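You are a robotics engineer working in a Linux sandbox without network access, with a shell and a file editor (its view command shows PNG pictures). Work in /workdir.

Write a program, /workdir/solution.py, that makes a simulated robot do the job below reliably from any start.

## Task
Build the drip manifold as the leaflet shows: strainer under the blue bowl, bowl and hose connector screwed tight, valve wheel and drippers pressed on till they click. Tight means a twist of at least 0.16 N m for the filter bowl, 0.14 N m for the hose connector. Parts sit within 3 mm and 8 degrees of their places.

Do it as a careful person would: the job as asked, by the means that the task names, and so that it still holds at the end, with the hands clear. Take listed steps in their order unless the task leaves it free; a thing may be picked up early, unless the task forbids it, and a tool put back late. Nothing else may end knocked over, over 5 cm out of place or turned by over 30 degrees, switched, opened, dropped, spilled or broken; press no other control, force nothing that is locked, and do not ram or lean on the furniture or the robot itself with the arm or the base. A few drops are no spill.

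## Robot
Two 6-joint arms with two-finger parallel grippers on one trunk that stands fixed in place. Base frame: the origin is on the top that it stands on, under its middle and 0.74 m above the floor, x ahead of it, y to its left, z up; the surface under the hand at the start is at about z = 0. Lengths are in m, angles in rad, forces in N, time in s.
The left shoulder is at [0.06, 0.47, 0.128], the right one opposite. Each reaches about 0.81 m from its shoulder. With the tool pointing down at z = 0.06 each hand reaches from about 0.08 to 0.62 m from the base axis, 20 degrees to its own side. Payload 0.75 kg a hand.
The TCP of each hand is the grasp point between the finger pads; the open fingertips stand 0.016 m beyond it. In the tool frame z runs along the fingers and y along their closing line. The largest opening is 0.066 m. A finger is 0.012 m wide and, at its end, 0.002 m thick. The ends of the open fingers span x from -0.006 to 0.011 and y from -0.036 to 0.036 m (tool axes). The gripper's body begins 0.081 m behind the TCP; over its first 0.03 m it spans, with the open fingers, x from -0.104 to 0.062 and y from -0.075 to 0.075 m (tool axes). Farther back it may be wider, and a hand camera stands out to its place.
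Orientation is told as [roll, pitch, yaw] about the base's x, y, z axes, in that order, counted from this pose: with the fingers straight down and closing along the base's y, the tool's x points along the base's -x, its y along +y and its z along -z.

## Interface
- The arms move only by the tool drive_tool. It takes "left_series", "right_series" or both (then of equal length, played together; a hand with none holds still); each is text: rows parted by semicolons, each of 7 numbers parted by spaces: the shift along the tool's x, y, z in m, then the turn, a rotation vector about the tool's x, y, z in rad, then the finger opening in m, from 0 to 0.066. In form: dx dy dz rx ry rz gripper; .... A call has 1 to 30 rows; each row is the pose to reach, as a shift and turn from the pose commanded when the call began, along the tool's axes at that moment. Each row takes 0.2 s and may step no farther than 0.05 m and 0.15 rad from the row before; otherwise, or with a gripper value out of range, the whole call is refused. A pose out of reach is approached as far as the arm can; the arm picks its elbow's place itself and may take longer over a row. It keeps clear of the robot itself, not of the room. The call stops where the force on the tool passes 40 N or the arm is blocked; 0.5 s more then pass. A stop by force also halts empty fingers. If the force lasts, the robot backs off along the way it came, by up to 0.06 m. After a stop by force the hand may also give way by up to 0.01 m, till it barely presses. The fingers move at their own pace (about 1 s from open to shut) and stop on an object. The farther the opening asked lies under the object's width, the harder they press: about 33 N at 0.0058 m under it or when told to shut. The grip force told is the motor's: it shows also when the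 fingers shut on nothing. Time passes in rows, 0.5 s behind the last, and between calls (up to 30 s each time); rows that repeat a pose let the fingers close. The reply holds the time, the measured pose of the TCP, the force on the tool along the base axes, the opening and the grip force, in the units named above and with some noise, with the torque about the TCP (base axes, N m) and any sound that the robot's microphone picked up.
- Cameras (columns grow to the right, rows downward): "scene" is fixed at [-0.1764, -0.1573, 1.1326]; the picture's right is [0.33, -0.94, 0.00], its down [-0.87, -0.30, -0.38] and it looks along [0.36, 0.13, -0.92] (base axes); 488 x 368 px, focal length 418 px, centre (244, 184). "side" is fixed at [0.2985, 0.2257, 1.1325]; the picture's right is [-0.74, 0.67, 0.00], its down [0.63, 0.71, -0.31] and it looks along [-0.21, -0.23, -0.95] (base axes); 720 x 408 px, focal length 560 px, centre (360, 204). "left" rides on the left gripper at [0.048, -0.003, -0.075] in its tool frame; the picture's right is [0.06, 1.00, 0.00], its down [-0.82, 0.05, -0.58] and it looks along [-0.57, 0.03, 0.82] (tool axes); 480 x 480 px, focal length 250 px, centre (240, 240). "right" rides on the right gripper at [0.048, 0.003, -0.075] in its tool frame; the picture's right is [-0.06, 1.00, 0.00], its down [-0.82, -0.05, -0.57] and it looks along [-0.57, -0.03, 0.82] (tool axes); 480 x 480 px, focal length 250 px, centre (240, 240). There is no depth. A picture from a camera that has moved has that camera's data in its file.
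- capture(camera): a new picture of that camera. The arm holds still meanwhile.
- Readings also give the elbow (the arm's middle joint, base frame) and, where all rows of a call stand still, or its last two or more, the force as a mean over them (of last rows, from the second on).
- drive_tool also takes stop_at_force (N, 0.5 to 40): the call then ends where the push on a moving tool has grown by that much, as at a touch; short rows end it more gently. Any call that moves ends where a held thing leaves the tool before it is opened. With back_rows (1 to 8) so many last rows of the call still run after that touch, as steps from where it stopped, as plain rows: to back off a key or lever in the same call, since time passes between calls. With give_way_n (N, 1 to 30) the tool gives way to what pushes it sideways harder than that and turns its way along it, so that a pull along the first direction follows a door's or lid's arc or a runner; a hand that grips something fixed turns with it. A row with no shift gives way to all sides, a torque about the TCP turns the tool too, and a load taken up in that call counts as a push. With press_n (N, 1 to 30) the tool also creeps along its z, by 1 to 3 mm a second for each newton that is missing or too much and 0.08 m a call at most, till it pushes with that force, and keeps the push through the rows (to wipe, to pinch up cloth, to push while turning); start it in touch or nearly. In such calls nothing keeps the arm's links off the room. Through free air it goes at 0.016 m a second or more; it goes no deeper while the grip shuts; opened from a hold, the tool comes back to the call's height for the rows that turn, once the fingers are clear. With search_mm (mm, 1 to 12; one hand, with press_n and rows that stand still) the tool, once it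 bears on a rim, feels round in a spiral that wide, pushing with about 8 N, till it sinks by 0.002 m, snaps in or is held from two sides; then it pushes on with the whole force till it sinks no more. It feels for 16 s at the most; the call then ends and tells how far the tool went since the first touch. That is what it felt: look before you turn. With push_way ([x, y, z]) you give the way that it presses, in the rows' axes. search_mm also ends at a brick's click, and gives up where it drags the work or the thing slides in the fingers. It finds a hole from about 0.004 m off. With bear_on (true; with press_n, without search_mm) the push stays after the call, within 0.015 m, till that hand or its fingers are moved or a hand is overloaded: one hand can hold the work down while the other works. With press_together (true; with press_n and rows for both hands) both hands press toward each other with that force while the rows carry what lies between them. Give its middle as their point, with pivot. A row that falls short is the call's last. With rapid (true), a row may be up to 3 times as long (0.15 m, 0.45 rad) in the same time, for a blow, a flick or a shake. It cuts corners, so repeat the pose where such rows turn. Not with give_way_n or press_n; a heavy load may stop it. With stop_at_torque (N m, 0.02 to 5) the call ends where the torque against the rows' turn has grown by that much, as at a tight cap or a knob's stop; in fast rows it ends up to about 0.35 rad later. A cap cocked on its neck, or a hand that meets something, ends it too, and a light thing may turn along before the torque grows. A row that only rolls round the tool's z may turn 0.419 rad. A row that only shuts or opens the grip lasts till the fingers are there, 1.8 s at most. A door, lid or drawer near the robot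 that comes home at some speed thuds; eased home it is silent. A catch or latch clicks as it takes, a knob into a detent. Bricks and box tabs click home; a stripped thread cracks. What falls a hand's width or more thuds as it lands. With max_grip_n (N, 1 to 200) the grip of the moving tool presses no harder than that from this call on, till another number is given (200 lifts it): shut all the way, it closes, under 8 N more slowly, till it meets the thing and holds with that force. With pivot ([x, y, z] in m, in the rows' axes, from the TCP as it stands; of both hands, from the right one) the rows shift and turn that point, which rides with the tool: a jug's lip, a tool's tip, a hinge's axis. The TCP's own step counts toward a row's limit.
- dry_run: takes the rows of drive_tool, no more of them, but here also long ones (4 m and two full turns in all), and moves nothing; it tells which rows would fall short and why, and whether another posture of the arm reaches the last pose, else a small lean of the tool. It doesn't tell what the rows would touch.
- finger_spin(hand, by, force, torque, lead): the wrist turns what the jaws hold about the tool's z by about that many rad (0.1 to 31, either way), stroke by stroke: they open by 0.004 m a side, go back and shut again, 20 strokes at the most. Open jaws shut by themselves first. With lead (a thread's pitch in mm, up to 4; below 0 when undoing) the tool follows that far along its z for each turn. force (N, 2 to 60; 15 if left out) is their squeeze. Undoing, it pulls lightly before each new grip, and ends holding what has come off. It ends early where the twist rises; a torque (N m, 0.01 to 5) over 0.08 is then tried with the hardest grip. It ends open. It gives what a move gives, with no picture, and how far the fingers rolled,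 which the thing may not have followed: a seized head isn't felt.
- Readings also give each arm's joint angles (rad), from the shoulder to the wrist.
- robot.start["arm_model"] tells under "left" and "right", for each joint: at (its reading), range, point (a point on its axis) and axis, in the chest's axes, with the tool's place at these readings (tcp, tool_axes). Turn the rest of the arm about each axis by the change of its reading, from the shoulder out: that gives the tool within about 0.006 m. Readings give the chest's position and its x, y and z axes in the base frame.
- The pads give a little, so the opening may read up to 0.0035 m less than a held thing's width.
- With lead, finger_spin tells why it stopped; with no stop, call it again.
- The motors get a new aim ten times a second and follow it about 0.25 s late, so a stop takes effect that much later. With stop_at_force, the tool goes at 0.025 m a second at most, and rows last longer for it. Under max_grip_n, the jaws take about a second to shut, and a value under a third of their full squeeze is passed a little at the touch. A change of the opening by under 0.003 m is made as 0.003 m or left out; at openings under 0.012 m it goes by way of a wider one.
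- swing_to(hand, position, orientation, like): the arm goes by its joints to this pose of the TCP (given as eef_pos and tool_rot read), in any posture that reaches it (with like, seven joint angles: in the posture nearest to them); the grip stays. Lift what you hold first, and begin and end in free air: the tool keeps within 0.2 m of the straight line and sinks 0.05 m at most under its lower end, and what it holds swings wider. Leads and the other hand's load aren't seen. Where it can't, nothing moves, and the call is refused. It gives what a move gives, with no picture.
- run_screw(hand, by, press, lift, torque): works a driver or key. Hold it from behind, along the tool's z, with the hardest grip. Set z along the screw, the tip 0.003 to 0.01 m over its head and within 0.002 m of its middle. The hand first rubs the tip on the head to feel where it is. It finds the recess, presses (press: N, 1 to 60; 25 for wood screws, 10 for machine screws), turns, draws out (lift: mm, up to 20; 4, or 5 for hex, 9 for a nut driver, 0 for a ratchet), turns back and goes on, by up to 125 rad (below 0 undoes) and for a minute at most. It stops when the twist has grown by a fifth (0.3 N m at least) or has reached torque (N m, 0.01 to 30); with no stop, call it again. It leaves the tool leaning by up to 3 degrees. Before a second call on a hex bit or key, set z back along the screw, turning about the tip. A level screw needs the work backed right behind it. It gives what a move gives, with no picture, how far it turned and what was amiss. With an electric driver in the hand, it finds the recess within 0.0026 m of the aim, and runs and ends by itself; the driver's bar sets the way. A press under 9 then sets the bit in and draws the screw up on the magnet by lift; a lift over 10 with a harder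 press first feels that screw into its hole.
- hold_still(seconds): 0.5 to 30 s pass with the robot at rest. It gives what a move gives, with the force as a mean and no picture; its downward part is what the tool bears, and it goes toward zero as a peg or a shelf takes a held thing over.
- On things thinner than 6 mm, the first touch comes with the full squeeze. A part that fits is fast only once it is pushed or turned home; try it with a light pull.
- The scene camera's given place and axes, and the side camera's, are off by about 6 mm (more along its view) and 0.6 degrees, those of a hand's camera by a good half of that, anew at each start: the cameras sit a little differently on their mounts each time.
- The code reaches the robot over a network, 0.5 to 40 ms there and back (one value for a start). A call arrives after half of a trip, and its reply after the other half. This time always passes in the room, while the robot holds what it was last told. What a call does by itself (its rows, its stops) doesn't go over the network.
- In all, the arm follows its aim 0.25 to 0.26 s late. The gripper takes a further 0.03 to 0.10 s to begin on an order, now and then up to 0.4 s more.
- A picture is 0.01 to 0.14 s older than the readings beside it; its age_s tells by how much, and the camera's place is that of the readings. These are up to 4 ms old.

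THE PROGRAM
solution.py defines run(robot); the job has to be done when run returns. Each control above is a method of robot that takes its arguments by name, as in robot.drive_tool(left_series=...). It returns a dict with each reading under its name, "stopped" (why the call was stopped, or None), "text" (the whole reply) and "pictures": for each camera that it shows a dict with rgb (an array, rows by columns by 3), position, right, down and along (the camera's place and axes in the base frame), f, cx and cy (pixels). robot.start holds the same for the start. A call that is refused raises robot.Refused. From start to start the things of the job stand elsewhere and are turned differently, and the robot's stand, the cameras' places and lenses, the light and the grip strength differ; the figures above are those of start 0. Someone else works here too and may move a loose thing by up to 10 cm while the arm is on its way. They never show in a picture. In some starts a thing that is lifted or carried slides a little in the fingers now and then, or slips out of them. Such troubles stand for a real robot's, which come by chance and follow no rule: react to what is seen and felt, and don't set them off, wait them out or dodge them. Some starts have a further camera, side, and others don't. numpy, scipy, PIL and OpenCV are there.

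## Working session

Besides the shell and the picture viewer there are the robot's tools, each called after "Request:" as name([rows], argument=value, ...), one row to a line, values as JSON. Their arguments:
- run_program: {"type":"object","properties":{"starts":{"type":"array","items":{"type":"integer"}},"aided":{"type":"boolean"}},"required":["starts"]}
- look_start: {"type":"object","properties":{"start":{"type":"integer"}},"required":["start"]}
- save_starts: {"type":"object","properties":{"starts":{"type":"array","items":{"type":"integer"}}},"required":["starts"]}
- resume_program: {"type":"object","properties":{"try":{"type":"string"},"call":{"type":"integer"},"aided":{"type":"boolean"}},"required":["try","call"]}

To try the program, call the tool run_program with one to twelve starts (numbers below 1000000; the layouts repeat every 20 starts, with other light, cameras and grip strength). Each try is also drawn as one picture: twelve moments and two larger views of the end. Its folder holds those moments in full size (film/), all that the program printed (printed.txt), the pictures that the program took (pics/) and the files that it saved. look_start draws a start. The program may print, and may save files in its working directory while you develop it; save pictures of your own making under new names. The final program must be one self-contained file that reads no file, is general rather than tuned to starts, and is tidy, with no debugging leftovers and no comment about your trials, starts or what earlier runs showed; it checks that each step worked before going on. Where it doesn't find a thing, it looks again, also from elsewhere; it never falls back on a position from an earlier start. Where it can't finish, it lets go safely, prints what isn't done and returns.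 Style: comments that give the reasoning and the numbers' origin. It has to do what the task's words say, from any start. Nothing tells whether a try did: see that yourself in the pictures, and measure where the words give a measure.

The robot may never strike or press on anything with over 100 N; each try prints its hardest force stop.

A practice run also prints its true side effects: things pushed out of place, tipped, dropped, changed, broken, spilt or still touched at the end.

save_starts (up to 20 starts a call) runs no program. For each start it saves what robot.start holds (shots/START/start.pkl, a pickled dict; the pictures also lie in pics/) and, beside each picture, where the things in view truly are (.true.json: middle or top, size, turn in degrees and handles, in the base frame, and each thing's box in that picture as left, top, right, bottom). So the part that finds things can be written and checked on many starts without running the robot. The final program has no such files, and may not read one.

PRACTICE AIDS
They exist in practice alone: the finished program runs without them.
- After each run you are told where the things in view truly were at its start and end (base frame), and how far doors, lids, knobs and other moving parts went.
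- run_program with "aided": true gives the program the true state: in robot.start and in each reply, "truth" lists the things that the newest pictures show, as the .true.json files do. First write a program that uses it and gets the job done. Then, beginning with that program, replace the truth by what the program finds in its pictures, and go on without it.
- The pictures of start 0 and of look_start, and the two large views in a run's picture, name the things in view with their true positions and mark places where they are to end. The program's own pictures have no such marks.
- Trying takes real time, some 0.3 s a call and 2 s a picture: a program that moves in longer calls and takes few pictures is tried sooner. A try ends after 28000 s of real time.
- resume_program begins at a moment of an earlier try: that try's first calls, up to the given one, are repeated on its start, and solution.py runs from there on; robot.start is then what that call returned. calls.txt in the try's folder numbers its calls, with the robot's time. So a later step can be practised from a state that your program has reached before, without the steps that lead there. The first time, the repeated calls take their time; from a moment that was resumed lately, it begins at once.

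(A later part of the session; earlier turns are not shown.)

```bash
cd /workdir && cat src/30_arm.py src/35_clearance.py
```

```text
# ----------------------------------------------------------------------------------------------
# An arm: where its hand truly is, and how to bring it somewhere in spite of friction.
# ----------------------------------------------------------------------------------------------

class Setback(Exception):
    """A step has not worked; the job goes on from what is seen then."""


JOINTS = [0, 1, 3, 4, 5, 6]  # the readings list seven joints, of which the third is fixed

# Spread of what the readings don't know of an arm. The task gives "some millimetres and 2 to 6
# degrees"; comparing camera poses with readings shows most of that to be offsets of the joints.
ARM_ERRORS = np.r_[0.02, 0.02, 0.02, 0.04, 0.035, 0.03,  # joint offsets
                   0.004, 0.004, 0.004, 0.008, 0.008,  # shift and tilt of the foot
                   0.0004, 0.0004, 0.0004, 0.005, 0.005, 0.003,  # what is left of the camera's mount
                   0.03, 0.03, 0.03]  # sag of shoulder, elbow and wrist for each m of overhang
STIFFNESS = np.array([310, 310, 280, 130, 130, 130])  # N m / rad, from pressing on the bench
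PLAY = np.r_[[0.0004] * 3, [0.003] * 3]  # what that model leaves from one pose to the next


def eased(rows):
    """Shares of a way that start and end gently; the last is held for a row, to come to rest."""
    u = np.minimum(np.arange(1, rows + 2) / rows, 1)
    return u * u * (3 - 2 * u)


class Chain:
    """The arm's kinematics, as robot.start gives them."""

    def __init__(self, model, chest):
        self.zero = np.array(model["at"])[JOINTS]
        self.limits = np.array(model["range"])[JOINTS]
        self.points = placed(chest, np.array(model["point"])[JOINTS])
        self.axes = unit(np.array(model["axis"])[JOINTS] @ chest[:3, :3].T)
        self.tool = chest @ frame(model["tcp"], Rotation.from_matrix(np.transpose(model["tool_axes"])).as_matrix())
        self.shoulder = self.points[1]

    def forward(self, q):
        """The tool's pose, and a point on each joint's axis and that axis."""
        R, t = np.eye(3), np.zeros(3)
        points, axes = np.empty((6, 3)), np.empty((6, 3))
        for j in range(6):
            points[j], axes[j] = R @ self.points[j] + t, R @ self.axes[j]
            R = R @ turn(self.axes[j] * (q[j] - self.zero[j]))
            t = points[j] - R @ self.points[j]
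        return frame(t, R) @ self.tool, points, axes

    def jacobian(self, q):
        tool, points, axes = self.forward(q)
        return np.vstack([np.cross(axes, tool[:3, 3] - points).T, axes.T])


class Arm:
    def __init__(self, robot, side):
        self.robot, self.side = robot, side
        start = robot.start
        chest = frame(start["chest position"], Rotation.from_matrix(np.transpose(start["chest axes"])).as_matrix())
        self.chain = Chain(start["arm_model"][side], chest)
        self.errors = np.zeros(len(ARM_ERRORS))
        self.bias = np.zeros(6)  # what the last picture showed beyond the model
        self.mount = None  # the camera in the tool frame
        self.held = None
        self.snaps = 0  # how many have been heard during this arm's moves
        self.opening = FULLY_OPEN
        self.read(start)
        # The arm is commanded in joint aims: aim = wanted reading + offset + friction * falling.
        # A joint at rest sits in the middle of its friction, with the upper arm sagging a little.
        self.falling = np.full(6, 0.5)
        self.aim = self.q + (0, -0.0115, -0.0065, 0, 0, 0)
        self.offset = self.aim - self.q - self.lead(self.q, self.falling)

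    def read(self, reply):
        self.reply = reply
        self.width = reply[self.side + "_width"]
        self.force = np.array(reply.get(self.side + "_mean force", reply[self.side + "_wrist_force"]))
        axes = Rotation.from_euler("xyz", reply[self.side + "_tool_rot"]).as_matrix() @ FINGERS_DOWN
        self.reading = frame(reply[self.side + "_eef_pos"], axes)
        self.twist = -axes[:, 2] @ reply[self.side + "_moment"]  # only the last joint's friction is in this
        # Angles are told in steps of 0.1 degree but the position to 0.1 mm, so all are combined.
        q = np.array(reply[self.side + "_joint angles"])[JOINTS]
        weight = np.array([8, 8, 8, 1, 1, 1])
        slope = np.vstack([weight[:, None] * self.chain.jacobian(q), np.eye(6)])
        gap = np.r_[weight * twist_to(self.chain.forward(q)[0], self.reading), np.zeros(6)]
        self.q = q + np.linalg.lstsq(slope, gap, rcond=None)[0]

    def modelled(self, q, errors=None):
        errors = self.errors if errors is None else errors
        tool, points, axes = self.chain.forward(q)
        overhang = -np.cross(axes, placed(tool, (0, 0, -0.11)) - points)[:, 2]
        true_q = q + errors[:6]
        true_q[[1, 2, 4]] += errors[17:] * overhang[[1, 2, 4]]
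        foot = frame(self.chain.shoulder)
        foot = twisted(foot, np.r_[errors[6:11], 0]) @ inverse(foot)
        return foot @ self.chain.forward(true_q)[0] @ twisted(np.eye(4), errors[11:17])

    def pose_at(self, q):
        return twisted(self.modelled(q), self.bias)

    @property
    def pose(self):
        return self.pose_at(self.q)

    def reach(self, position):
        return np.linalg.norm((position - self.chain.shoulder)[:2])

    def joints_for(self, pose, near=None):
        """The readings at which the hand truly has this pose, or None if it is out of reach."""
        if near is None:  # elbow up, facing the place, wrist turned the short way
            facing = heading(pose[:3, 3] - 0.2 * pose[:3, 2] - self.chain.shoulder)
            roll = wrapped(heading(pose[:3, 1]) - np.pi / 2 - facing)
            near = np.array([facing * self.chain.axes[0, 2], 0, 1.9, 0, 1.25, -roll * self.chain.axes[0, 2]])
        q = np.array(near)
        for _ in range(25):
            gap = twist_to(self.pose_at(q), pose)
            if np.abs(gap).max() < 2e-5:
                inside = (q > self.chain.limits[:, 0] + 0.06) & (q < self.chain.limits[:, 1] - 0.06)
                return q if inside.all() else None
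            step = np.linalg.lstsq(self.chain.jacobian(q), gap, rcond=1e-3)[0]
            q += step / max(1, np.abs(step).max() / 0.5)
        return None

    def lead(self, q, falling):
        """How much lower a joint's aim has to lie for it to slide toward smaller angles. These are
        the least widths of friction seen in slow sweeps; the shoulder's grows with its load."""
        reach = self.reach(placed(self.chain.forward(q)[0], (0, 0, -0.1)))
        return -falling * np.array([0.002, 0.004 + 0.06 * reach, 0.009, 0, 0.005, 0.003])

    def send(self, aims, **options):
        """One drive_tool call through these joint aims, with the present opening."""
        start = inverse(self.chain.forward(self.aim)[0])
        rows = []
        for aim in aims:
            step = start @ self.chain.forward(aim)[0]
            rows.append(" ".join(f"{v:.6f}" for v in (*step[:3, 3], *rotvec(step[:3, :3]), self.opening)))
        try:
            reply = self.robot.drive_tool(**{self.side + "_series": "; ".join(rows)}, **options)
        except self.robot.Refused as refusal:
            raise Setback(f"the robot refused a move: {refusal}")
        self.snaps += any("snap" in line or "click" in line for line in reply["text"].splitlines() if "heard" in line)
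        self.aim = np.array(aims[-1])
        self.read(reply)
        if "commanded pose is now the measured one" in reply["text"]:
            self.aim = self.q.copy()
        return reply

    def follow(self, path, push=None, **options):
        """Drives through joint angles, a row each.

        Without a push the move is to touch nothing, and what it leaves undone goes into the offset, so
        that a joint that sticks is urged harder the next time. With a push (N, downward) each joint's
        aim lies beyond its place by just the torque that this takes, so that nothing pushes sideways."""
        last, aims = self.q, [self.aim]
        for q in path:
            moves = np.abs(q - last) > 0.001
            self.falling = np.where(moves, q < last, self.falling)
            last = np.where(moves, q, last)
            aim = q + self.offset + self.lead(q, self.falling) - (push or 0) * self.chain.jacobian(q)[2] / STIFFNESS
            rows = int(self.rows_between(aims[-1], aim)) + 1
            aims += list(np.linspace(aims[-1], aim, rows + 1)[1:])
        for first in range(1, len(aims), 30):
            reply = self.send(aims[first:first + 30], **options)
            if reply["stopped"]:
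                raise Setback(reply["stopped"])
        if push is None:
            self.offset = self.aim - self.q - self.lead(self.q, self.falling)
        return reply

    def rows_between(self, start, end):
        """A row may step 0.05 m and 0.15 rad; a tenth is kept in hand."""
        twist = twist_to(self.chain.forward(start)[0], self.chain.forward(end)[0])
        return max(np.linalg.norm(twist[:3]) / 0.045, np.linalg.norm(twist[3:]) / 0.135)

    def swing(self, start, end):
        """Rows from one set of joint angles to another, easing in and out."""
        marks = np.linspace(start, end, 5)
        rows = int(np.ceil(1.7 * sum(map(self.rows_between, marks, marks[1:])))) + 1
        return start + np.outer(eased(rows), end - start)

    def trace(self, poses, **options):
        """Drives through poses, a row each. At the end of the reach, some on the way may lie beyond it."""
        path = [self.q]
        for pose in poses:
            q = self.joints_for(pose, path[-1])
            path += [] if q is None else [q]
        if q is None:
            raise Setback("the place is out of reach")
        return self.follow(path[1:], **options)

    def glide(self, pose, step=0.025, **options):
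        """Drives along the straight line to a pose."""
        twist = twist_to(self.pose, pose)
        rows = int(1.5 * max(np.linalg.norm(twist[:3]) / step, np.linalg.norm(twist[3:]) / 0.1)) + 1
        return self.trace([twisted(self.pose, u * twist) for u in eased(rows)], **options)

    def lowered(self, q, point, height):
        """The joint angles after the shoulder alone has brought a point of the hand to a height."""
        q = q.copy()
        for _ in range(2):
            place = placed(self.pose_at(q), point)
            q[1] += (place[2] - height) / self.reach(place)
        return q

    def settle(self, point, height):
        """Brings a point of the hand to within 1 mm of a height; the shoulder may need urging."""
        for _ in range(4):
            self.follow([self.lowered(self.q, point, height)] * 2)
            if abs(placed(self.pose, point)[2] - height) < 0.001:
                break

    def hover(self, pose, point, above, within=0.0005):
        """Brings the hand to where a turn of the shoulder alone lowers its point onto the pose.

        A joint breaks away by 3 to 7 mrad at the least, so the long links are left as soon as they are
        near and the last millimetre is made up by the wrist. Returns the sideways miss."""
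        goal = placed(pose, point)
        wanted = self.joints_for(pose, self.q)
        if wanted is None:
            raise Setback("the place is out of reach")
        wanted = self.lowered(wanted, point, goal[2] + above)
        for attempt in range(12):
            landed = self.lowered(self.q, point, goal[2])
            miss = (goal - placed(self.pose_at(landed), point))[:2]
            step = wanted - self.q
            off = np.abs(step) > (0.004, max(0.4 * above, 0.0015) / self.reach(goal), 0.006, 0.015, 0.015, 0.02)
            if off.any() and attempt < 5:
                step[np.abs(step) < 0.002] = 0
                step[1] *= off[1] or step[1] > 0
            elif np.linalg.norm(miss) > within and attempt < 11:
                tool, points, axes = self.chain.forward(landed)
                swing = np.cross(axes[3:5], placed(tool, point) - points[3:5])[:, :2].T
                step = np.r_[0, 0, 0, np.clip(np.linalg.solve(swing, miss), -0.02, 0.02), 0]
            else:
                return np.linalg.norm(miss)
            self.follow([self.q + step] * 2)

    def mean_twist(self):
        """A reading scatters by 0.02 N m; four of them halve that."""
        twists = [self.twist]
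        for _ in range(3):
            self.read(self.robot.hold_still(seconds=0.5))
            twists.append(self.twist)
        return np.mean(twists)

    def jaws(self, opening, **options):
        self.opening = opening
        return self.send([self.aim], **options)


# ----------------------------------------------------------------------------------------------
# Clearance. The robot does not keep clear of the room, so every way is checked beforehand, with
# the arm as a chain of balls (x, y, z, radius).
# ----------------------------------------------------------------------------------------------

# The hand in its tool frame (mm): rail, camera, the block opposite it, motor and wrist. The
# finger's y counts from its pad. Taken from the task's figures and from pictures of the hand.
HAND_BALLS = MM * np.array([(0, y, -97, 22) for y in (-56, -28, 0, 28, 56)] + [
    (50, 0, -82, 20), (25, 0, -110, 24), (-97, 0, -112, 28), (-62, 0, -122, 24),
    (0, 0, -135, 36), (0, 0, -170, 34), (0, 0, -210, 36)])
FINGER_BALLS = MM * np.array([(-2, 2, 13.5, 2.5), (3.5, 2, 13.5, 2.5), (9, 2, 13.5, 2.5), (-3, 4, 4, 4), (7, 5, 4, 5),
                              (-7, 6, -10, 6), (8, 9, -10, 8), (-12, 9, -27, 8), (11, 15, -27, 10),
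                              (-17, 12, -46, 11), (13, 19, -46, 14), (0, 15, -68, 18)])
LINK_RADIUS = 0.035
SIDE_LIMIT = 0.59  # the arms' feet end this far to either side


def stand_body(arms):
    """The robot's camera mast and the feet of its arms."""
    cones = lathe("black", [(0, 54), (50, 54), (50, 42), (112, 42)])
    cones += lathe("black", [(0, 30), (600, 30)], (0, 0, 100), unit(np.array([-0.35, 0, 1])))
    for arm in arms:
        foot = arm.chain.shoulder * (1, 1, 0) / MM
        cones += lathe("black", [(0, 104), (12, 104), (12, 68), (80, 68), (80, 48), (160, 48)], foot)
    body = Body("stand", cones)
    body.pose = np.eye(4)
    return body


def placed_balls(pose, balls):
    return np.c_[placed(pose, balls[:, :3]), balls[:, 3]]


def hand_balls(opening):
    """The rest of the hand, with 5 mm for the doubt about its shape, and then the fingers."""
    finger = FINGER_BALLS + (0, opening / 2, 0, 0)
    return np.vstack([HAND_BALLS + (0, 0, 0, 0.005), finger, finger * (1, -1, 1, 1)])


def link_balls(arm, q):
    """Five balls of the upper arm, from above its foot to its bend, and six of the forearm."""
    _, joints, axes = arm.chain.forward(q)
    bend = joints[1] + turn(-0.2 * axes[1]) @ (joints[2] - joints[1])
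    points = np.vstack([np.linspace(joints[1], bend, 9)[4:], np.linspace(joints[2], joints[4], 7)[:-1]])
    return np.c_[points, np.full(len(points), LINK_RADIUS)]


def part_balls(part, pose):
    """Balls round the rims of a part."""
    angle = np.arange(8) * np.pi / 4
    rims = [(part.radius - 0.003) * np.c_[np.cos(angle), np.sin(angle), 0 * angle] + z * UP
            for z in (0.003, part.body_height - 0.003)]
    points = placed(pose, np.vstack([*rims, (part.height - 0.003) * UP]))
    return np.c_[points, np.full(len(points), 0.003)]


def gap_to_solids(balls, cones, boxes):
    """The least distance of the balls from the solids and the bench; below zero where they cut in."""
    def outside(*beyond):
        beyond = np.stack(beyond)
        return np.linalg.norm(np.maximum(beyond, 0), axis=0) + np.minimum(beyond.max(0), 0)

    offset = balls[:, None, :3] - cones[:, :3]
    z = (offset * cones[:, 3:6]).sum(2)
    r = np.sqrt(np.maximum((offset ** 2).sum(2) - z ** 2, 0))
    gaps = [balls[:, 2], outside(r - cones[:, [7, 9]].max(1), cones[:, 6] - z, z - cones[:, 8]).min(1, initial=1)]
    gaps += [outside(*(np.abs((balls[:, :3] - middle) @ R) - half).T) for R, middle, half, _, _ in boxes]
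    return (np.min(gaps, 0) - balls[:, 3]).min()


def gap_between(some, others):
    return (np.linalg.norm(some[:, None, :3] - others[:, :3], axis=2) - some[:, 3:] - others[:, 3]).min()


class Clearance:
    """The least gap between an arm, with what it carries, and all else that is known. With an opening
    it is for a plan: the hand is taken as empty, and the other arm will have made way."""

    def __init__(self, world, arm, but=(), opening=None):
        self.arm = arm
        bodies = world.bodies(but=[arm.held, world.other(arm).held if opening else None, *but])
        self.cones, boxes = solids(bodies)
        self.boxes = [(R, middle, half + world.leaflet_doubt * (bodies[i] is world.leaflet), stuff, i)
                      for R, middle, half, stuff, i in boxes]
        # An elbow swings out behind its foot when the hand works close by. At the manifold's far end it
        # has to; on the board's side it is kept in, since the bench may end at a wall there.
        for side in (-1, 1) if world.board.pose is None else [np.sign(world.board.position[1])]:
            self.boxes.append((np.eye(3), np.array([0, side * (SIDE_LIMIT + 1), 0]), np.ones(3), 0, 0))
        self.hand, self.others = hand_balls(opening or max(arm.opening, arm.width)), None
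        if opening is None:
            other = world.other(arm)
            self.others = np.vstack([placed_balls(other.pose, hand_balls(FULLY_OPEN)), link_balls(other, other.q)])
            if arm.held:
                self.hand = np.vstack([self.hand, part_balls(arm.held, arm.held.in_hand)])

    def of_balls(self, balls):
        """The other arm is given 20 mm more, since both may be off their readings."""
        gap = gap_to_solids(balls, self.cones, self.boxes)
        return gap if self.others is None else min(gap, gap_between(balls, self.others) - 0.02)

    def of_hand(self, pose):
        return self.of_balls(placed_balls(pose, self.hand))

    def __call__(self, q):
        hand, links = placed_balls(self.arm.pose_at(q), self.hand), link_balls(self.arm, q)
        return min(self.of_balls(np.vstack([hand, links])), gap_between(hand, links[:5]))
```

```bash
cd /workdir && cat src/40_world.py src/45_plans.py
```

```text
# ----------------------------------------------------------------------------------------------
# What is known of the bench. One Kalman filter holds both arms' errors and the places of the
# manifold and the board; each hand picture that shows one of the two improves all of them.
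# ----------------------------------------------------------------------------------------------

class World:
    ROUGH = np.array([0.015, 0.015, 0.05])  # x, y and yaw of a thing found by its colours

    def __init__(self, robot):
        self.robot = robot
        self.arms = [Arm(robot, "left"), Arm(robot, "right")]
        self.manifold, self.board = self.fixtures = manifold_body(), board_body()
        self.leaflet, self.stand = leaflet_body(100), stand_body(self.arms)
        self.leaflet_doubt = 0.02  # as placed by a fixed camera
        self.parts = parts_in_order()
        self.scores = {}  # how well each large thing was seen when it was found
        self.wide_views = []
        # Square root of the covariance: the arms' errors, then x, y and yaw of each fixture.
        self.spread = np.diag(np.r_[ARM_ERRORS, ARM_ERRORS, self.ROUGH, self.ROUGH])
        for arm in self.arms:
            self.find_mount(arm, robot.start["pictures"][arm.side])

    def find_mount(self, arm, picture):
        """The camera sits some mm off its given place; the fingers' outline in its picture tells where."""
        view = View(picture)
        view.pose = inverse(arm.reading) @ view.pose
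        spread = np.diag([0.0035, 0.003, 0.005, 0.004, 0.003, 0.004])
        fit = Fit(view, [view], spread, lambda: finger_outline(view, np.eye(4), arm.width), tries=3)
        arm.mount = view.pose
        return fit.matches()[1]

    def bodies(self, but=()):
        for arm in self.arms:
            if arm.held:
                arm.held.pose = arm.pose @ arm.held.in_hand
        for part in self.parts:
            if part.on_manifold is not None:
                part.pose = self.manifold.pose @ part.on_manifold
        return [body for body in (*self.fixtures, self.leaflet, self.stand, *self.parts)
                if body.pose is not None and body not in but]

    def ground(self, position):
        """The height of the bench, board or slab at a place."""
        flat = solids([body for body in self.fixtures if body.pose is not None])[1]
        return 1 - cast(np.r_[position[:2], 1], -UP[None], np.zeros((0, 12)), flat)[0][0]

    # ------------------------------------------------------------------ the large things

    def find_large(self, view, bodies):
        for body in bodies:
            score, pose = find_large(view, body)
            if score > max(self.scores.get(body, 0), 0.55):  # chance patterns score up to 0.55
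                self.scores[body], body.pose = score, pose

    def loosen(self, fixture, doubt):
        """Allows for a fixture having moved by about so much."""
        first = 2 * len(ARM_ERRORS) + 3 * self.fixtures.index(fixture)
        extra = np.zeros(len(self.spread))
        extra[first:first + 3] = doubt * self.ROUGH / self.ROUGH[0]
        self.spread = np.linalg.cholesky(self.spread @ self.spread.T + np.diag(extra ** 2 + 1e-14))

    def fixed_views(self):
        cameras = [name for name in ("scene", "side") if name in self.robot.start["pictures"]]
        return [View(self.robot.capture(camera=name)["pictures"][name]) for name in cameras]

    def hand_view(self, arm):
        view = View(self.robot.capture(camera=arm.side)["pictures"][arm.side])
        tool = arm.modelled(arm.q)
        view.pose = tool @ arm.mount
        view.hide_fingers(tool, arm.width)
        return view

    def look(self, arm):
        """Takes a hand picture and corrects the arm by it; view.located tells whether that worked.
        A fixture that is not where it was is looked for anew."""
        view = self.hand_view(arm)
        astray = self.register(arm, view)
        if astray:
            before = [fixture.pose for fixture in self.fixtures], self.spread
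            for fixture in astray:
                self.loosen(fixture, 0.015)
            if self.register(arm, view):
                for fixture in astray:
                    self.scores[fixture] = 0
                self.find_large(view, astray)
                if self.register(arm, view) and not view.located:
                    (self.manifold.pose, self.board.pose), self.spread = before
        return view

    def register(self, arm, view):
        """Fits the fixtures' outlines to a hand picture; returns those that are plainly elsewhere."""
        tool = arm.modelled(arm.q)
        view.pose = tool @ arm.mount
        n = len(ARM_ERRORS)
        own = self.arms.index(arm) * n + np.arange(n)
        # Twists of manifold, board and camera for each unknown of the filter and of this pose's play.
        effect = np.zeros((18, len(self.spread) + 6))
        effect[[0, 1, 5, 6, 7, 11], 2 * n + np.arange(6)] = 1
        for i, nudge in zip(own, 1e-5 * np.eye(n)):
            effect[12:, i] = twist_to(view.pose, arm.modelled(arm.q, arm.errors + nudge) @ arm.mount) / 1e-5
        effect[12:, -6:] = np.eye(6)
        effect[12:15, -3:] = np.cross(np.eye(3), view.pose[:3, 3] - tool[:3, 3]).T
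        spread = np.c_[effect[:, :-6] @ self.spread, effect[:, -6:] * PLAY]

        def predict():
            if arm.held:
                arm.held.pose = view.pose @ inverse(arm.mount) @ arm.held.in_hand
            return outline(view, self.fixtures, others)

        others = self.bodies(but=self.fixtures)
        fit = Fit(view, [*self.fixtures, view], spread, predict)
        astray = [fixture for i, fixture in enumerate(self.fixtures)
                  if (fit.edges.owner == i).sum() > 80 and fit.matches(i)[1] < 0.4]
        count, share = fit.matches()
        view.located = count >= 30 and share > 0.5
        if view.located:
            change = self.spread @ fit.values[:-6]
            for i, each in enumerate(self.arms):
                each.errors = each.errors + change[i * n:(i + 1) * n]
            self.spread = self.spread @ np.linalg.cholesky(fit.covariance[:-6, :-6])
            arm.bias = twist_to(arm.modelled(arm.q), view.pose @ inverse(arm.mount))
        else:
            fit.undo()
            arm.bias = np.zeros(6)
        return astray

    def see_leaflet(self, view):
        """Where a located hand picture shows the sheet's edges, the hands may go nearer to it."""
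        if view.located and self.leaflet.pose is not None:
            sheet, others = leaflet_body(1), self.bodies(but=[self.leaflet])
            sheet.pose = self.leaflet.pose
            spread = np.eye(6)[:, [0, 1, 5]] * self.ROUGH
            count, share = Fit(view, [sheet], spread, lambda: outline(view, [sheet], others)).matches()
            if count >= 25 and share > 0.6:
                self.leaflet.pose, self.leaflet_doubt = sheet.pose, 0.004

    # ------------------------------------------------------------------ the parts

    def fit_part(self, view, part, spread):
        """Fits a part's outline; the fit is kept only if enough of its edges and its colour are there.
        The blue bowl on the blue bench shows barely half of its edges."""
        others = self.bodies(but=[part])
        fit = Fit(view, [part], spread, lambda: outline(view, [part], others, 0.0012))
        count, share = fit.matches()
        colour = colour_share(view, part, others) or 0
        fit.accepted = count >= 12 and share > 0.35 and colour > 0.4 and share + colour > 1
        if not fit.accepted:
            fit.undo()
        return fit

    def see_resting(self, view, part, doubt=0.004):
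        """A standing part can only have shifted; a lying one may also have turned and dipped."""
        spread = np.eye(6)[:, :3] * (doubt, doubt, 0.0004)
        if abs(part.axis[2]) < 0.8:
            lever, across = -part.axis * part.body_height / 2, unit(np.cross(UP, part.axis))
            spread = np.c_[spread, 0.2 * np.r_[np.cross(UP, lever), UP], 0.1 * np.r_[np.cross(across, lever), across]]
        return self.fit_part(view, part, spread)

    def see_held(self, view, arm):
        """Between the pads a part can slide and swing, but hardly shift or lean toward one of them.

        One picture tells little of a shift along the line of sight. So the part is taken to sit as it
        was gripped, or to have slid up or down, unless a swing or a shift forward fits plainly better."""
        part, tool = arm.held, arm.pose
        (x, y, _), found = tool[:3, :3].T, []
        for forward, upward, swing in ((0.0004, 0.002, 0.02), (0.0004, 0.005, 0.15), (0.003, 0.005, 0.15)):
            part.in_hand = part.gripped
            lever = placed(tool, part.in_hand[:3, 3]) - placed(tool, PINCH)
            spread = np.c_[np.r_[x, 0 * x] * forward, np.r_[y, 0 * y] * 0.0005, np.r_[UP, 0 * UP] * upward,
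                           np.r_[np.cross(y, lever), y] * swing, np.r_[np.cross(x, lever), x] * 0.015]
            self.bodies()
            fit = self.fit_part(view, part, spread)
            found.append((fit.matches()[1] * fit.accepted - 0.1 * len(found), fit, inverse(tool) @ part.pose))
            if found[-1][0] > 0.85:
                break
        _, fit, part.in_hand = max(found, key=lambda entry: entry[0])
        if fit is not found[0][1]:
            part.gripped = part.in_hand
        return fit

    def see_seated(self, view, part):
        """On its seat a part may stand higher or lower, and a little aslant."""
        part.on_manifold = frame(np.r_[part.seat[:2], max(part.on_manifold[2, 3], part.seat[2])])
        self.bodies()
        fit = self.fit_part(view, part, np.eye(6)[:, :5] * (0.0005, 0.0005, 0.003, 0.03, 0.03))
        part.on_manifold = inverse(self.manifold.pose) @ part.pose
        return fit

    def find_part(self, view, part):
        """Looks for a part on its seat, and then all over a picture; else part.pose stays None."""
        if part.starts and view.located:
            part.on_manifold = frame(part.seat + part.depth / 2 * UP)
            if self.see_seated(view, part).accepted:
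                part.state = "started"
                return
        part.pose, part.on_manifold, found = None, None, []
        for blob in blobs(view, part, self.bodies()):
            poses = resting_poses(view, part, *blob)
            standing = [entry for entry in poses if entry[1][2, 2] > 0.9]
            for cover, pose in standing + [entry for entry in poses[:3] if entry is not standing[0]]:
                part.pose = frame(pose[:3, 3] + (self.ground(pose[:3, 3]) - blob[2]) * UP, pose[:3, :3])
                if cover > 0.4 and self.on_bench(view, part):
                    fit = self.see_resting(view, part)
                    # Parts stand unless they have fallen, which settles close calls.
                    score = cover + fit.matches()[1] * fit.accepted + 0.15 * (part.axis[2] > 0.9)
                    if fit.accepted or part.colour != "white":  # glare and floor are white too
                        found.append((score, part.pose))
        part.pose = max(found, key=lambda entry: entry[0])[1] if found else None

    def review_parts(self, view, but=None):
        """Checks on the loose parts that a picture should show, and looks for all that are missing."""
        loose = [part for part in self.parts if part.state == "loose" and part is not but]
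        for part in loose:
            if part.pose is not None and np.linalg.norm(part.position - view.pose[:3, 3]) < 0.35:
                if not self.see_resting(view, part).accepted:
                    share = colour_share(view, part, self.bodies(but=[part]))
                    if share is not None and share < 0.25:
                        part.lose()
        for part in loose:
            if part.pose is None:
                self.find_part(view, part)

    def on_bench(self, view, part):
        """Whether the picture shows bench, board or slab round a part, and not floor or wall."""
        angle = np.arange(16) * np.pi / 8
        ring = part.position * (1, 1, 0) + 0.05 * np.c_[np.cos(angle), np.sin(angle), 0 * angle]
        u, v = view.pixels(ring[view.shows(ring)]).round().astype(int).T
        return self.ground(part.position) > 0.005 or shows_stuff(view, "bench")[v, u].sum() > 0.25 * len(u)

    def bare_bench(self, position, radius):
        """Whether wide pictures have shown the bench's own colour, or a known thing, all round a place."""
        angle = np.arange(12) * np.pi / 6
        points = position * (1, 1, 0) + radius * np.c_[np.cos(angle), np.sin(angle), 0 * angle]
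        bare = np.zeros(len(points), bool)
        for view, mask in self.wide_views:
            seen = view.shows(points)
            u, v = view.pixels(points[seen]).round().astype(int).T
            bare[seen] |= mask[v, u]
        things = solids([*self.fixtures, self.stand])
        return all(gap_to_solids(np.r_[point + 0.02 * UP, 0.0199][None], *things) < 0 for point in points[~bare])

    def other(self, arm):
        return self.arms[1 - self.arms.index(arm)]


# ----------------------------------------------------------------------------------------------
# Plans: which hand takes a part, how, where it puts it, and by which way it goes there.
# ----------------------------------------------------------------------------------------------

YAWS = np.arange(24) * np.pi / 12
LEANS = (0, 0.15, -0.15, 0.3, -0.3, 0.45, -0.45, 0.6, -0.6, 0.7, -0.7, -0.8)
MOST_SLANT = dict(stand=0.3, screw=0, press=0.3)  # with which a part can still be fitted
FAR = 0.61  # from the shoulder; an upright hand reaches 0.58 m, a leaning one a little farther
STRETCHED = 0.6  # least bend of the elbow


def standing(part):
    return part.axis[2] > 0.8


def slant(in_hand):
    """The angle between the fingers and the axis of what they hold."""
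    return np.arccos(np.clip(-in_hand[2, 2], -1, 1))


def approach_opening(part):
    return min(FULLY_OPEN, part.grip_width + 0.022)


def release_opening(part):
    return part.grip_width + 0.014


def raised(arm, q, height, outward=0.0):
    """Joint angles for the hand above its place, and so many times as far outward. At the end of its
    reach it is lifted by the shoulder alone."""
    pose = arm.pose_at(q)
    if pose[2, 3] >= height:
        return q
    way = UP + outward * unit((pose[:3, 3] - arm.chain.shoulder) * (1, 1, 0))
    above = arm.joints_for(shifted(pose, (height - pose[2, 3]) * way), q)
    return above if above is not None and above[2] > STRETCHED else arm.lowered(q, (0, 0, 0), height)


class Planner:
    def __init__(self, world):
        self.world = world

    def route(self, arm, goal):
        """The legs of the lowest way up, across and down that keeps 20 mm clear, but for near its ends."""
        gap = Clearance(self.world, arm)
        ends = [(arm.pose_at(q)[:3, 3], gap(q) - 0.002) for q in (arm.q, goal)]

        def shortfall(q):
            place = arm.pose_at(q)[:3, 3]
            return min(0.02, *(room + 0.15 * np.linalg.norm(place - end) for end, room in ends)) - gap(q)

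        def above(q, height):
            """Close to the shoulder, going straight up swings the elbow back; going outward too does not."""
            ways = [raised(arm, q, height, outward) for outward in (0, 0.5, 1)]
            return next((way for way in ways if shortfall(way) <= 0), ways[-1])

        found = []
        for aside in ([], [arm.joints_for(self.parking(arm))]):
            for height in (0, 0.1, 0.13, 0.16, 0.2, 0.25, 0.31):
                stops = [arm.q, above(arm.q, height), *aside, above(goal, height), goal]
                legs = [arm.swing(a, b) for a, b in zip(stops, stops[1:]) if a is not b]
                found.append((max(map(shortfall, np.vstack(legs))), legs))
                if found[-1][0] <= 0:
                    return legs
        worst, legs = min(found, key=lambda entry: entry[0])
        if worst > 0.01:
            raise Setback("there is no clear way")
        return legs

    def parking(self, arm):
        """Where a hand waits: on its own side, and higher than the leaflet's top."""
        side = np.sign(arm.chain.shoulder[1])
        return frame((0.28, 0.36 * side, 0.3), tool_axes(-0.6 * side))

    def lookouts(self, arm, ahead):
        """Poses from which a hand sees its half of the bench: from above, and then aslant from four sides,
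        since the top of a part may glare, or another thing may hide it. The first two look along the
        things that stand so far ahead, which then show between the fingers."""
        side, ahead = np.sign(arm.chain.shoulder[1]), np.clip(ahead, 0.08, 0.25)
        poses = [frame((x, y * side, z), tool_axes(yaw * side, lean)) for x, y, z, yaw, lean in (
            (ahead, 0.25, 0.29, -1.55, 0.4), (ahead, 0.08, 0.26, 1.55, 0), (0.3, 0.2, 0.24, 3.1, 0),
            (0.1, 0.22, 0.26, 0, 0), (0.1, 0.22, 0.26, -2.8, 0))]
        gap = Clearance(self.world, arm, opening=FULLY_OPEN)
        return [pose for pose in poses for q in [arm.joints_for(pose)] if q is not None and gap(q) > 0.015]

    def choose(self, arm, options, gap, limit=np.inf):
        """The best of some (awkwardness, pose) as (cost, pose), or None. A pose is judged 15 mm above
        its place, where the ground no longer counts; every mm of room less than that costs as much as
        a lean of 4 degrees."""
        best = None
        for cost, pose in sorted(options, key=lambda entry: entry[0]):
            if cost >= limit:
                break
            low = shifted(pose, 0.015 * UP)
            room = min(gap.of_hand(low), gap.of_hand(pose) + 0.013, gap.of_hand(shifted(pose, 0.05 * UP)))
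            q = arm.joints_for(low) if room > 0.002 and cost + 150 * (0.015 - room) < limit else None
            if q is not None and q[2] > STRETCHED and min(gap(q), gap(raised(arm, q, pose[2, 3] + 0.055))) > 0.002:
                cost += 150 * max(0.015 - min(room, gap(q)), 0) + 2 * max(1 - q[2], 0)
                if cost < limit:
                    limit, _ = best = cost, pose
        return best

    def askew(self, arm, pose):
        """A hand is handiest with its camera looking away from the shoulder."""
        return 0.2 * abs(wrapped(heading(pose[:3, 1]) - np.pi / 2 - heading(pose[:3, 3] - arm.chain.shoulder)))

    def grip_pose(self, part, axes, ground):
        """The pads on the part's grip, or as near as leaves 3.5 mm under the fingertips' corners."""
        pose = frame(placed(part.pose, part.grip_height * UP) - axes @ PINCH, axes)
        return shifted(pose, max(ground + 0.0035 - placed(pose, FINGER[2:4])[:, 2].min(), 0) * UP)

    def grip(self, arm, part, most_lean=1.0, limit=np.inf):
        """How to take a part, with the fingers as nearly along its axis as can be."""
        yaws = YAWS if abs(part.axis[2]) > 0.8 else heading(part.axis) + YAWS[np.abs(np.sin(YAWS)) < 0.6]
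        ground = self.world.ground(placed(part.pose, part.grip_height * UP))
        poses = [self.grip_pose(part, tool_axes(yaw, lean), ground)
                 for yaw in yaws for lean in LEANS if abs(lean) <= most_lean]
        # The pads turn a lying part into line, but only a want of room is a reason to make them.
        options = [(self.askew(arm, pose) + 2 * slant(inverse(pose) @ part.pose) + 4 * abs(pose[:3, 1] @ part.axis),
                    pose) for pose in poses]
        return self.choose(arm, options, Clearance(self.world, arm, [part], approach_opening(part)), limit)

    def placing(self, arm, part, in_hand, pose, limit=np.inf):
        """How to hold the hand so that a part has this pose, turned any way about the upright."""
        poses = [twisted(pose, np.r_[0, 0, 0, yaw * UP]) @ inverse(in_hand) for yaw in YAWS]
        gap = Clearance(self.world, arm, [part], release_opening(part))
        return self.choose(arm, [(self.askew(arm, pose), pose) for pose in poses], gap, limit)

    def seat(self, part):
        return self.world.manifold.pose @ frame(part.seat)

    def stroke(self, arm, part):
        """How far back (below 0) and forth the open hand can turn round a seated part: 1.5 rad at most."""
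        gap = Clearance(self.world, arm, [part], release_opening(part))
        lowest, ends = shifted(arm.pose, (part.seat[2] - part.position[2]) * UP), []
        for step in (-0.1, 0.1):
            angle, q = 0, arm.q
            while abs(angle) < 1.45:
                q = arm.joints_for(spun(lowest, part.position, angle + step), q)
                if q is None or gap(q) < 0.004:
                    break
                angle += step
            ends.append(angle)
        return ends

    def fitters(self, part):
        """The arms that can work upright above a part's seat, the nearer first."""
        above = placed(self.seat(part), (part.grip_height + 0.03) * UP)
        near, far = sorted(self.world.arms, key=lambda arm: arm.reach(above))
        q = far.joints_for(frame(above, tool_axes(heading(above - far.chain.shoulder))))
        return [near, far] if q is not None and q[2] > STRETCHED + 0.25 else [near]

    def fitting_grip(self, part, limit):
        """The best (cost, arm, pose) that takes a standing part so that it can be fitted, or None."""
        best = None
        for arm in self.fitters(part):
            if arm.reach(part.position) < FAR:
                grip = self.grip(arm, part, MOST_SLANT[part.fit], limit)
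                if grip:
                    limit, _, _ = best = grip[0], arm, grip[1]
        return best

    def fetch(self, part):
        """The arm that takes a loose part next and its pose, or None for both."""
        best = self.fitting_grip(part, 2.5) if standing(part) else None
        if best is None:
            grips = [(grip[0] + arm.reach(part.position), arm, grip[1])
                     for arm in self.world.arms for grip in [self.grip(arm, part)] if grip]
            best = min(grips, key=lambda entry: entry[0], default=(0, None, None))
        return best[1:]

    def spots(self, arm, part):
        """Free places on the bench or the board as (cost, position), the handiest first."""
        world, fitters = self.world, self.fitters(part)
        things = solids(world.bodies(but=[part, world.board]))
        hand, found = arm.pose[:2, 3], []
        for spot in np.mgrid[0.0:0.45:0.015, -0.4:0.41:0.015, 0:1].reshape(3, -1).T:
            reach = max(arm.reach(spot), min(each.reach(spot) for each in fitters))
            beyond_board = (np.abs(placed(inverse(world.board.pose), spot)) - world.board.boxes[0][1])[:2].max()
            if 0.28 < reach < FAR and abs(beyond_board) > part.radius + 0.006 and arm.reach(spot) > 0.2:
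                spot = spot + (beyond_board < 0) * BOARD_TOP * MM * UP
                room = gap_to_solids(np.r_[spot + 0.07 * UP, 0][None], *things)
                free = gap_to_solids(np.r_[spot + 0.035 * UP, 0][None], *things) > 0.0349
                if free and (beyond_board < 0 or world.bare_bench(spot, 0.04)):
                    cost = 6 * max(reach - 0.52, 0) + 15 * (0.07 - room) + np.linalg.norm(spot[:2] - hand)
                    found.append((cost, spot))
        return sorted(found, key=lambda entry: entry[0])

    def relay(self, arm, part, in_hand):
        """Where to stand a part so that it can be taken and fitted, as its pose and the hand's. One
        that is held upside down is laid on its side instead."""
        rest = np.eye(4)
        if slant(in_hand) > 2:
            rest = frame(part.radius * UP, turn(np.pi / 2 * unit(np.cross(in_hand[2, :3], UP))))
        spots, part, best, limit = self.spots(arm, part), copy.copy(part), None, 6.0
        for cost, spot in spots[:60]:
            part.pose = shifted(rest, spot)
            put = self.placing(arm, part, in_hand, part.pose, limit - cost)
            take = put and (self.fitting_grip(part, min(limit - cost - put[0], 2)) if standing(part) else (0,))
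            if take:
                limit, best = cost + put[0] + take[0] - 0.1, (part.pose, put[1])
        if best is None:
            raise Setback("there is no free place to put it down")
        return best
```

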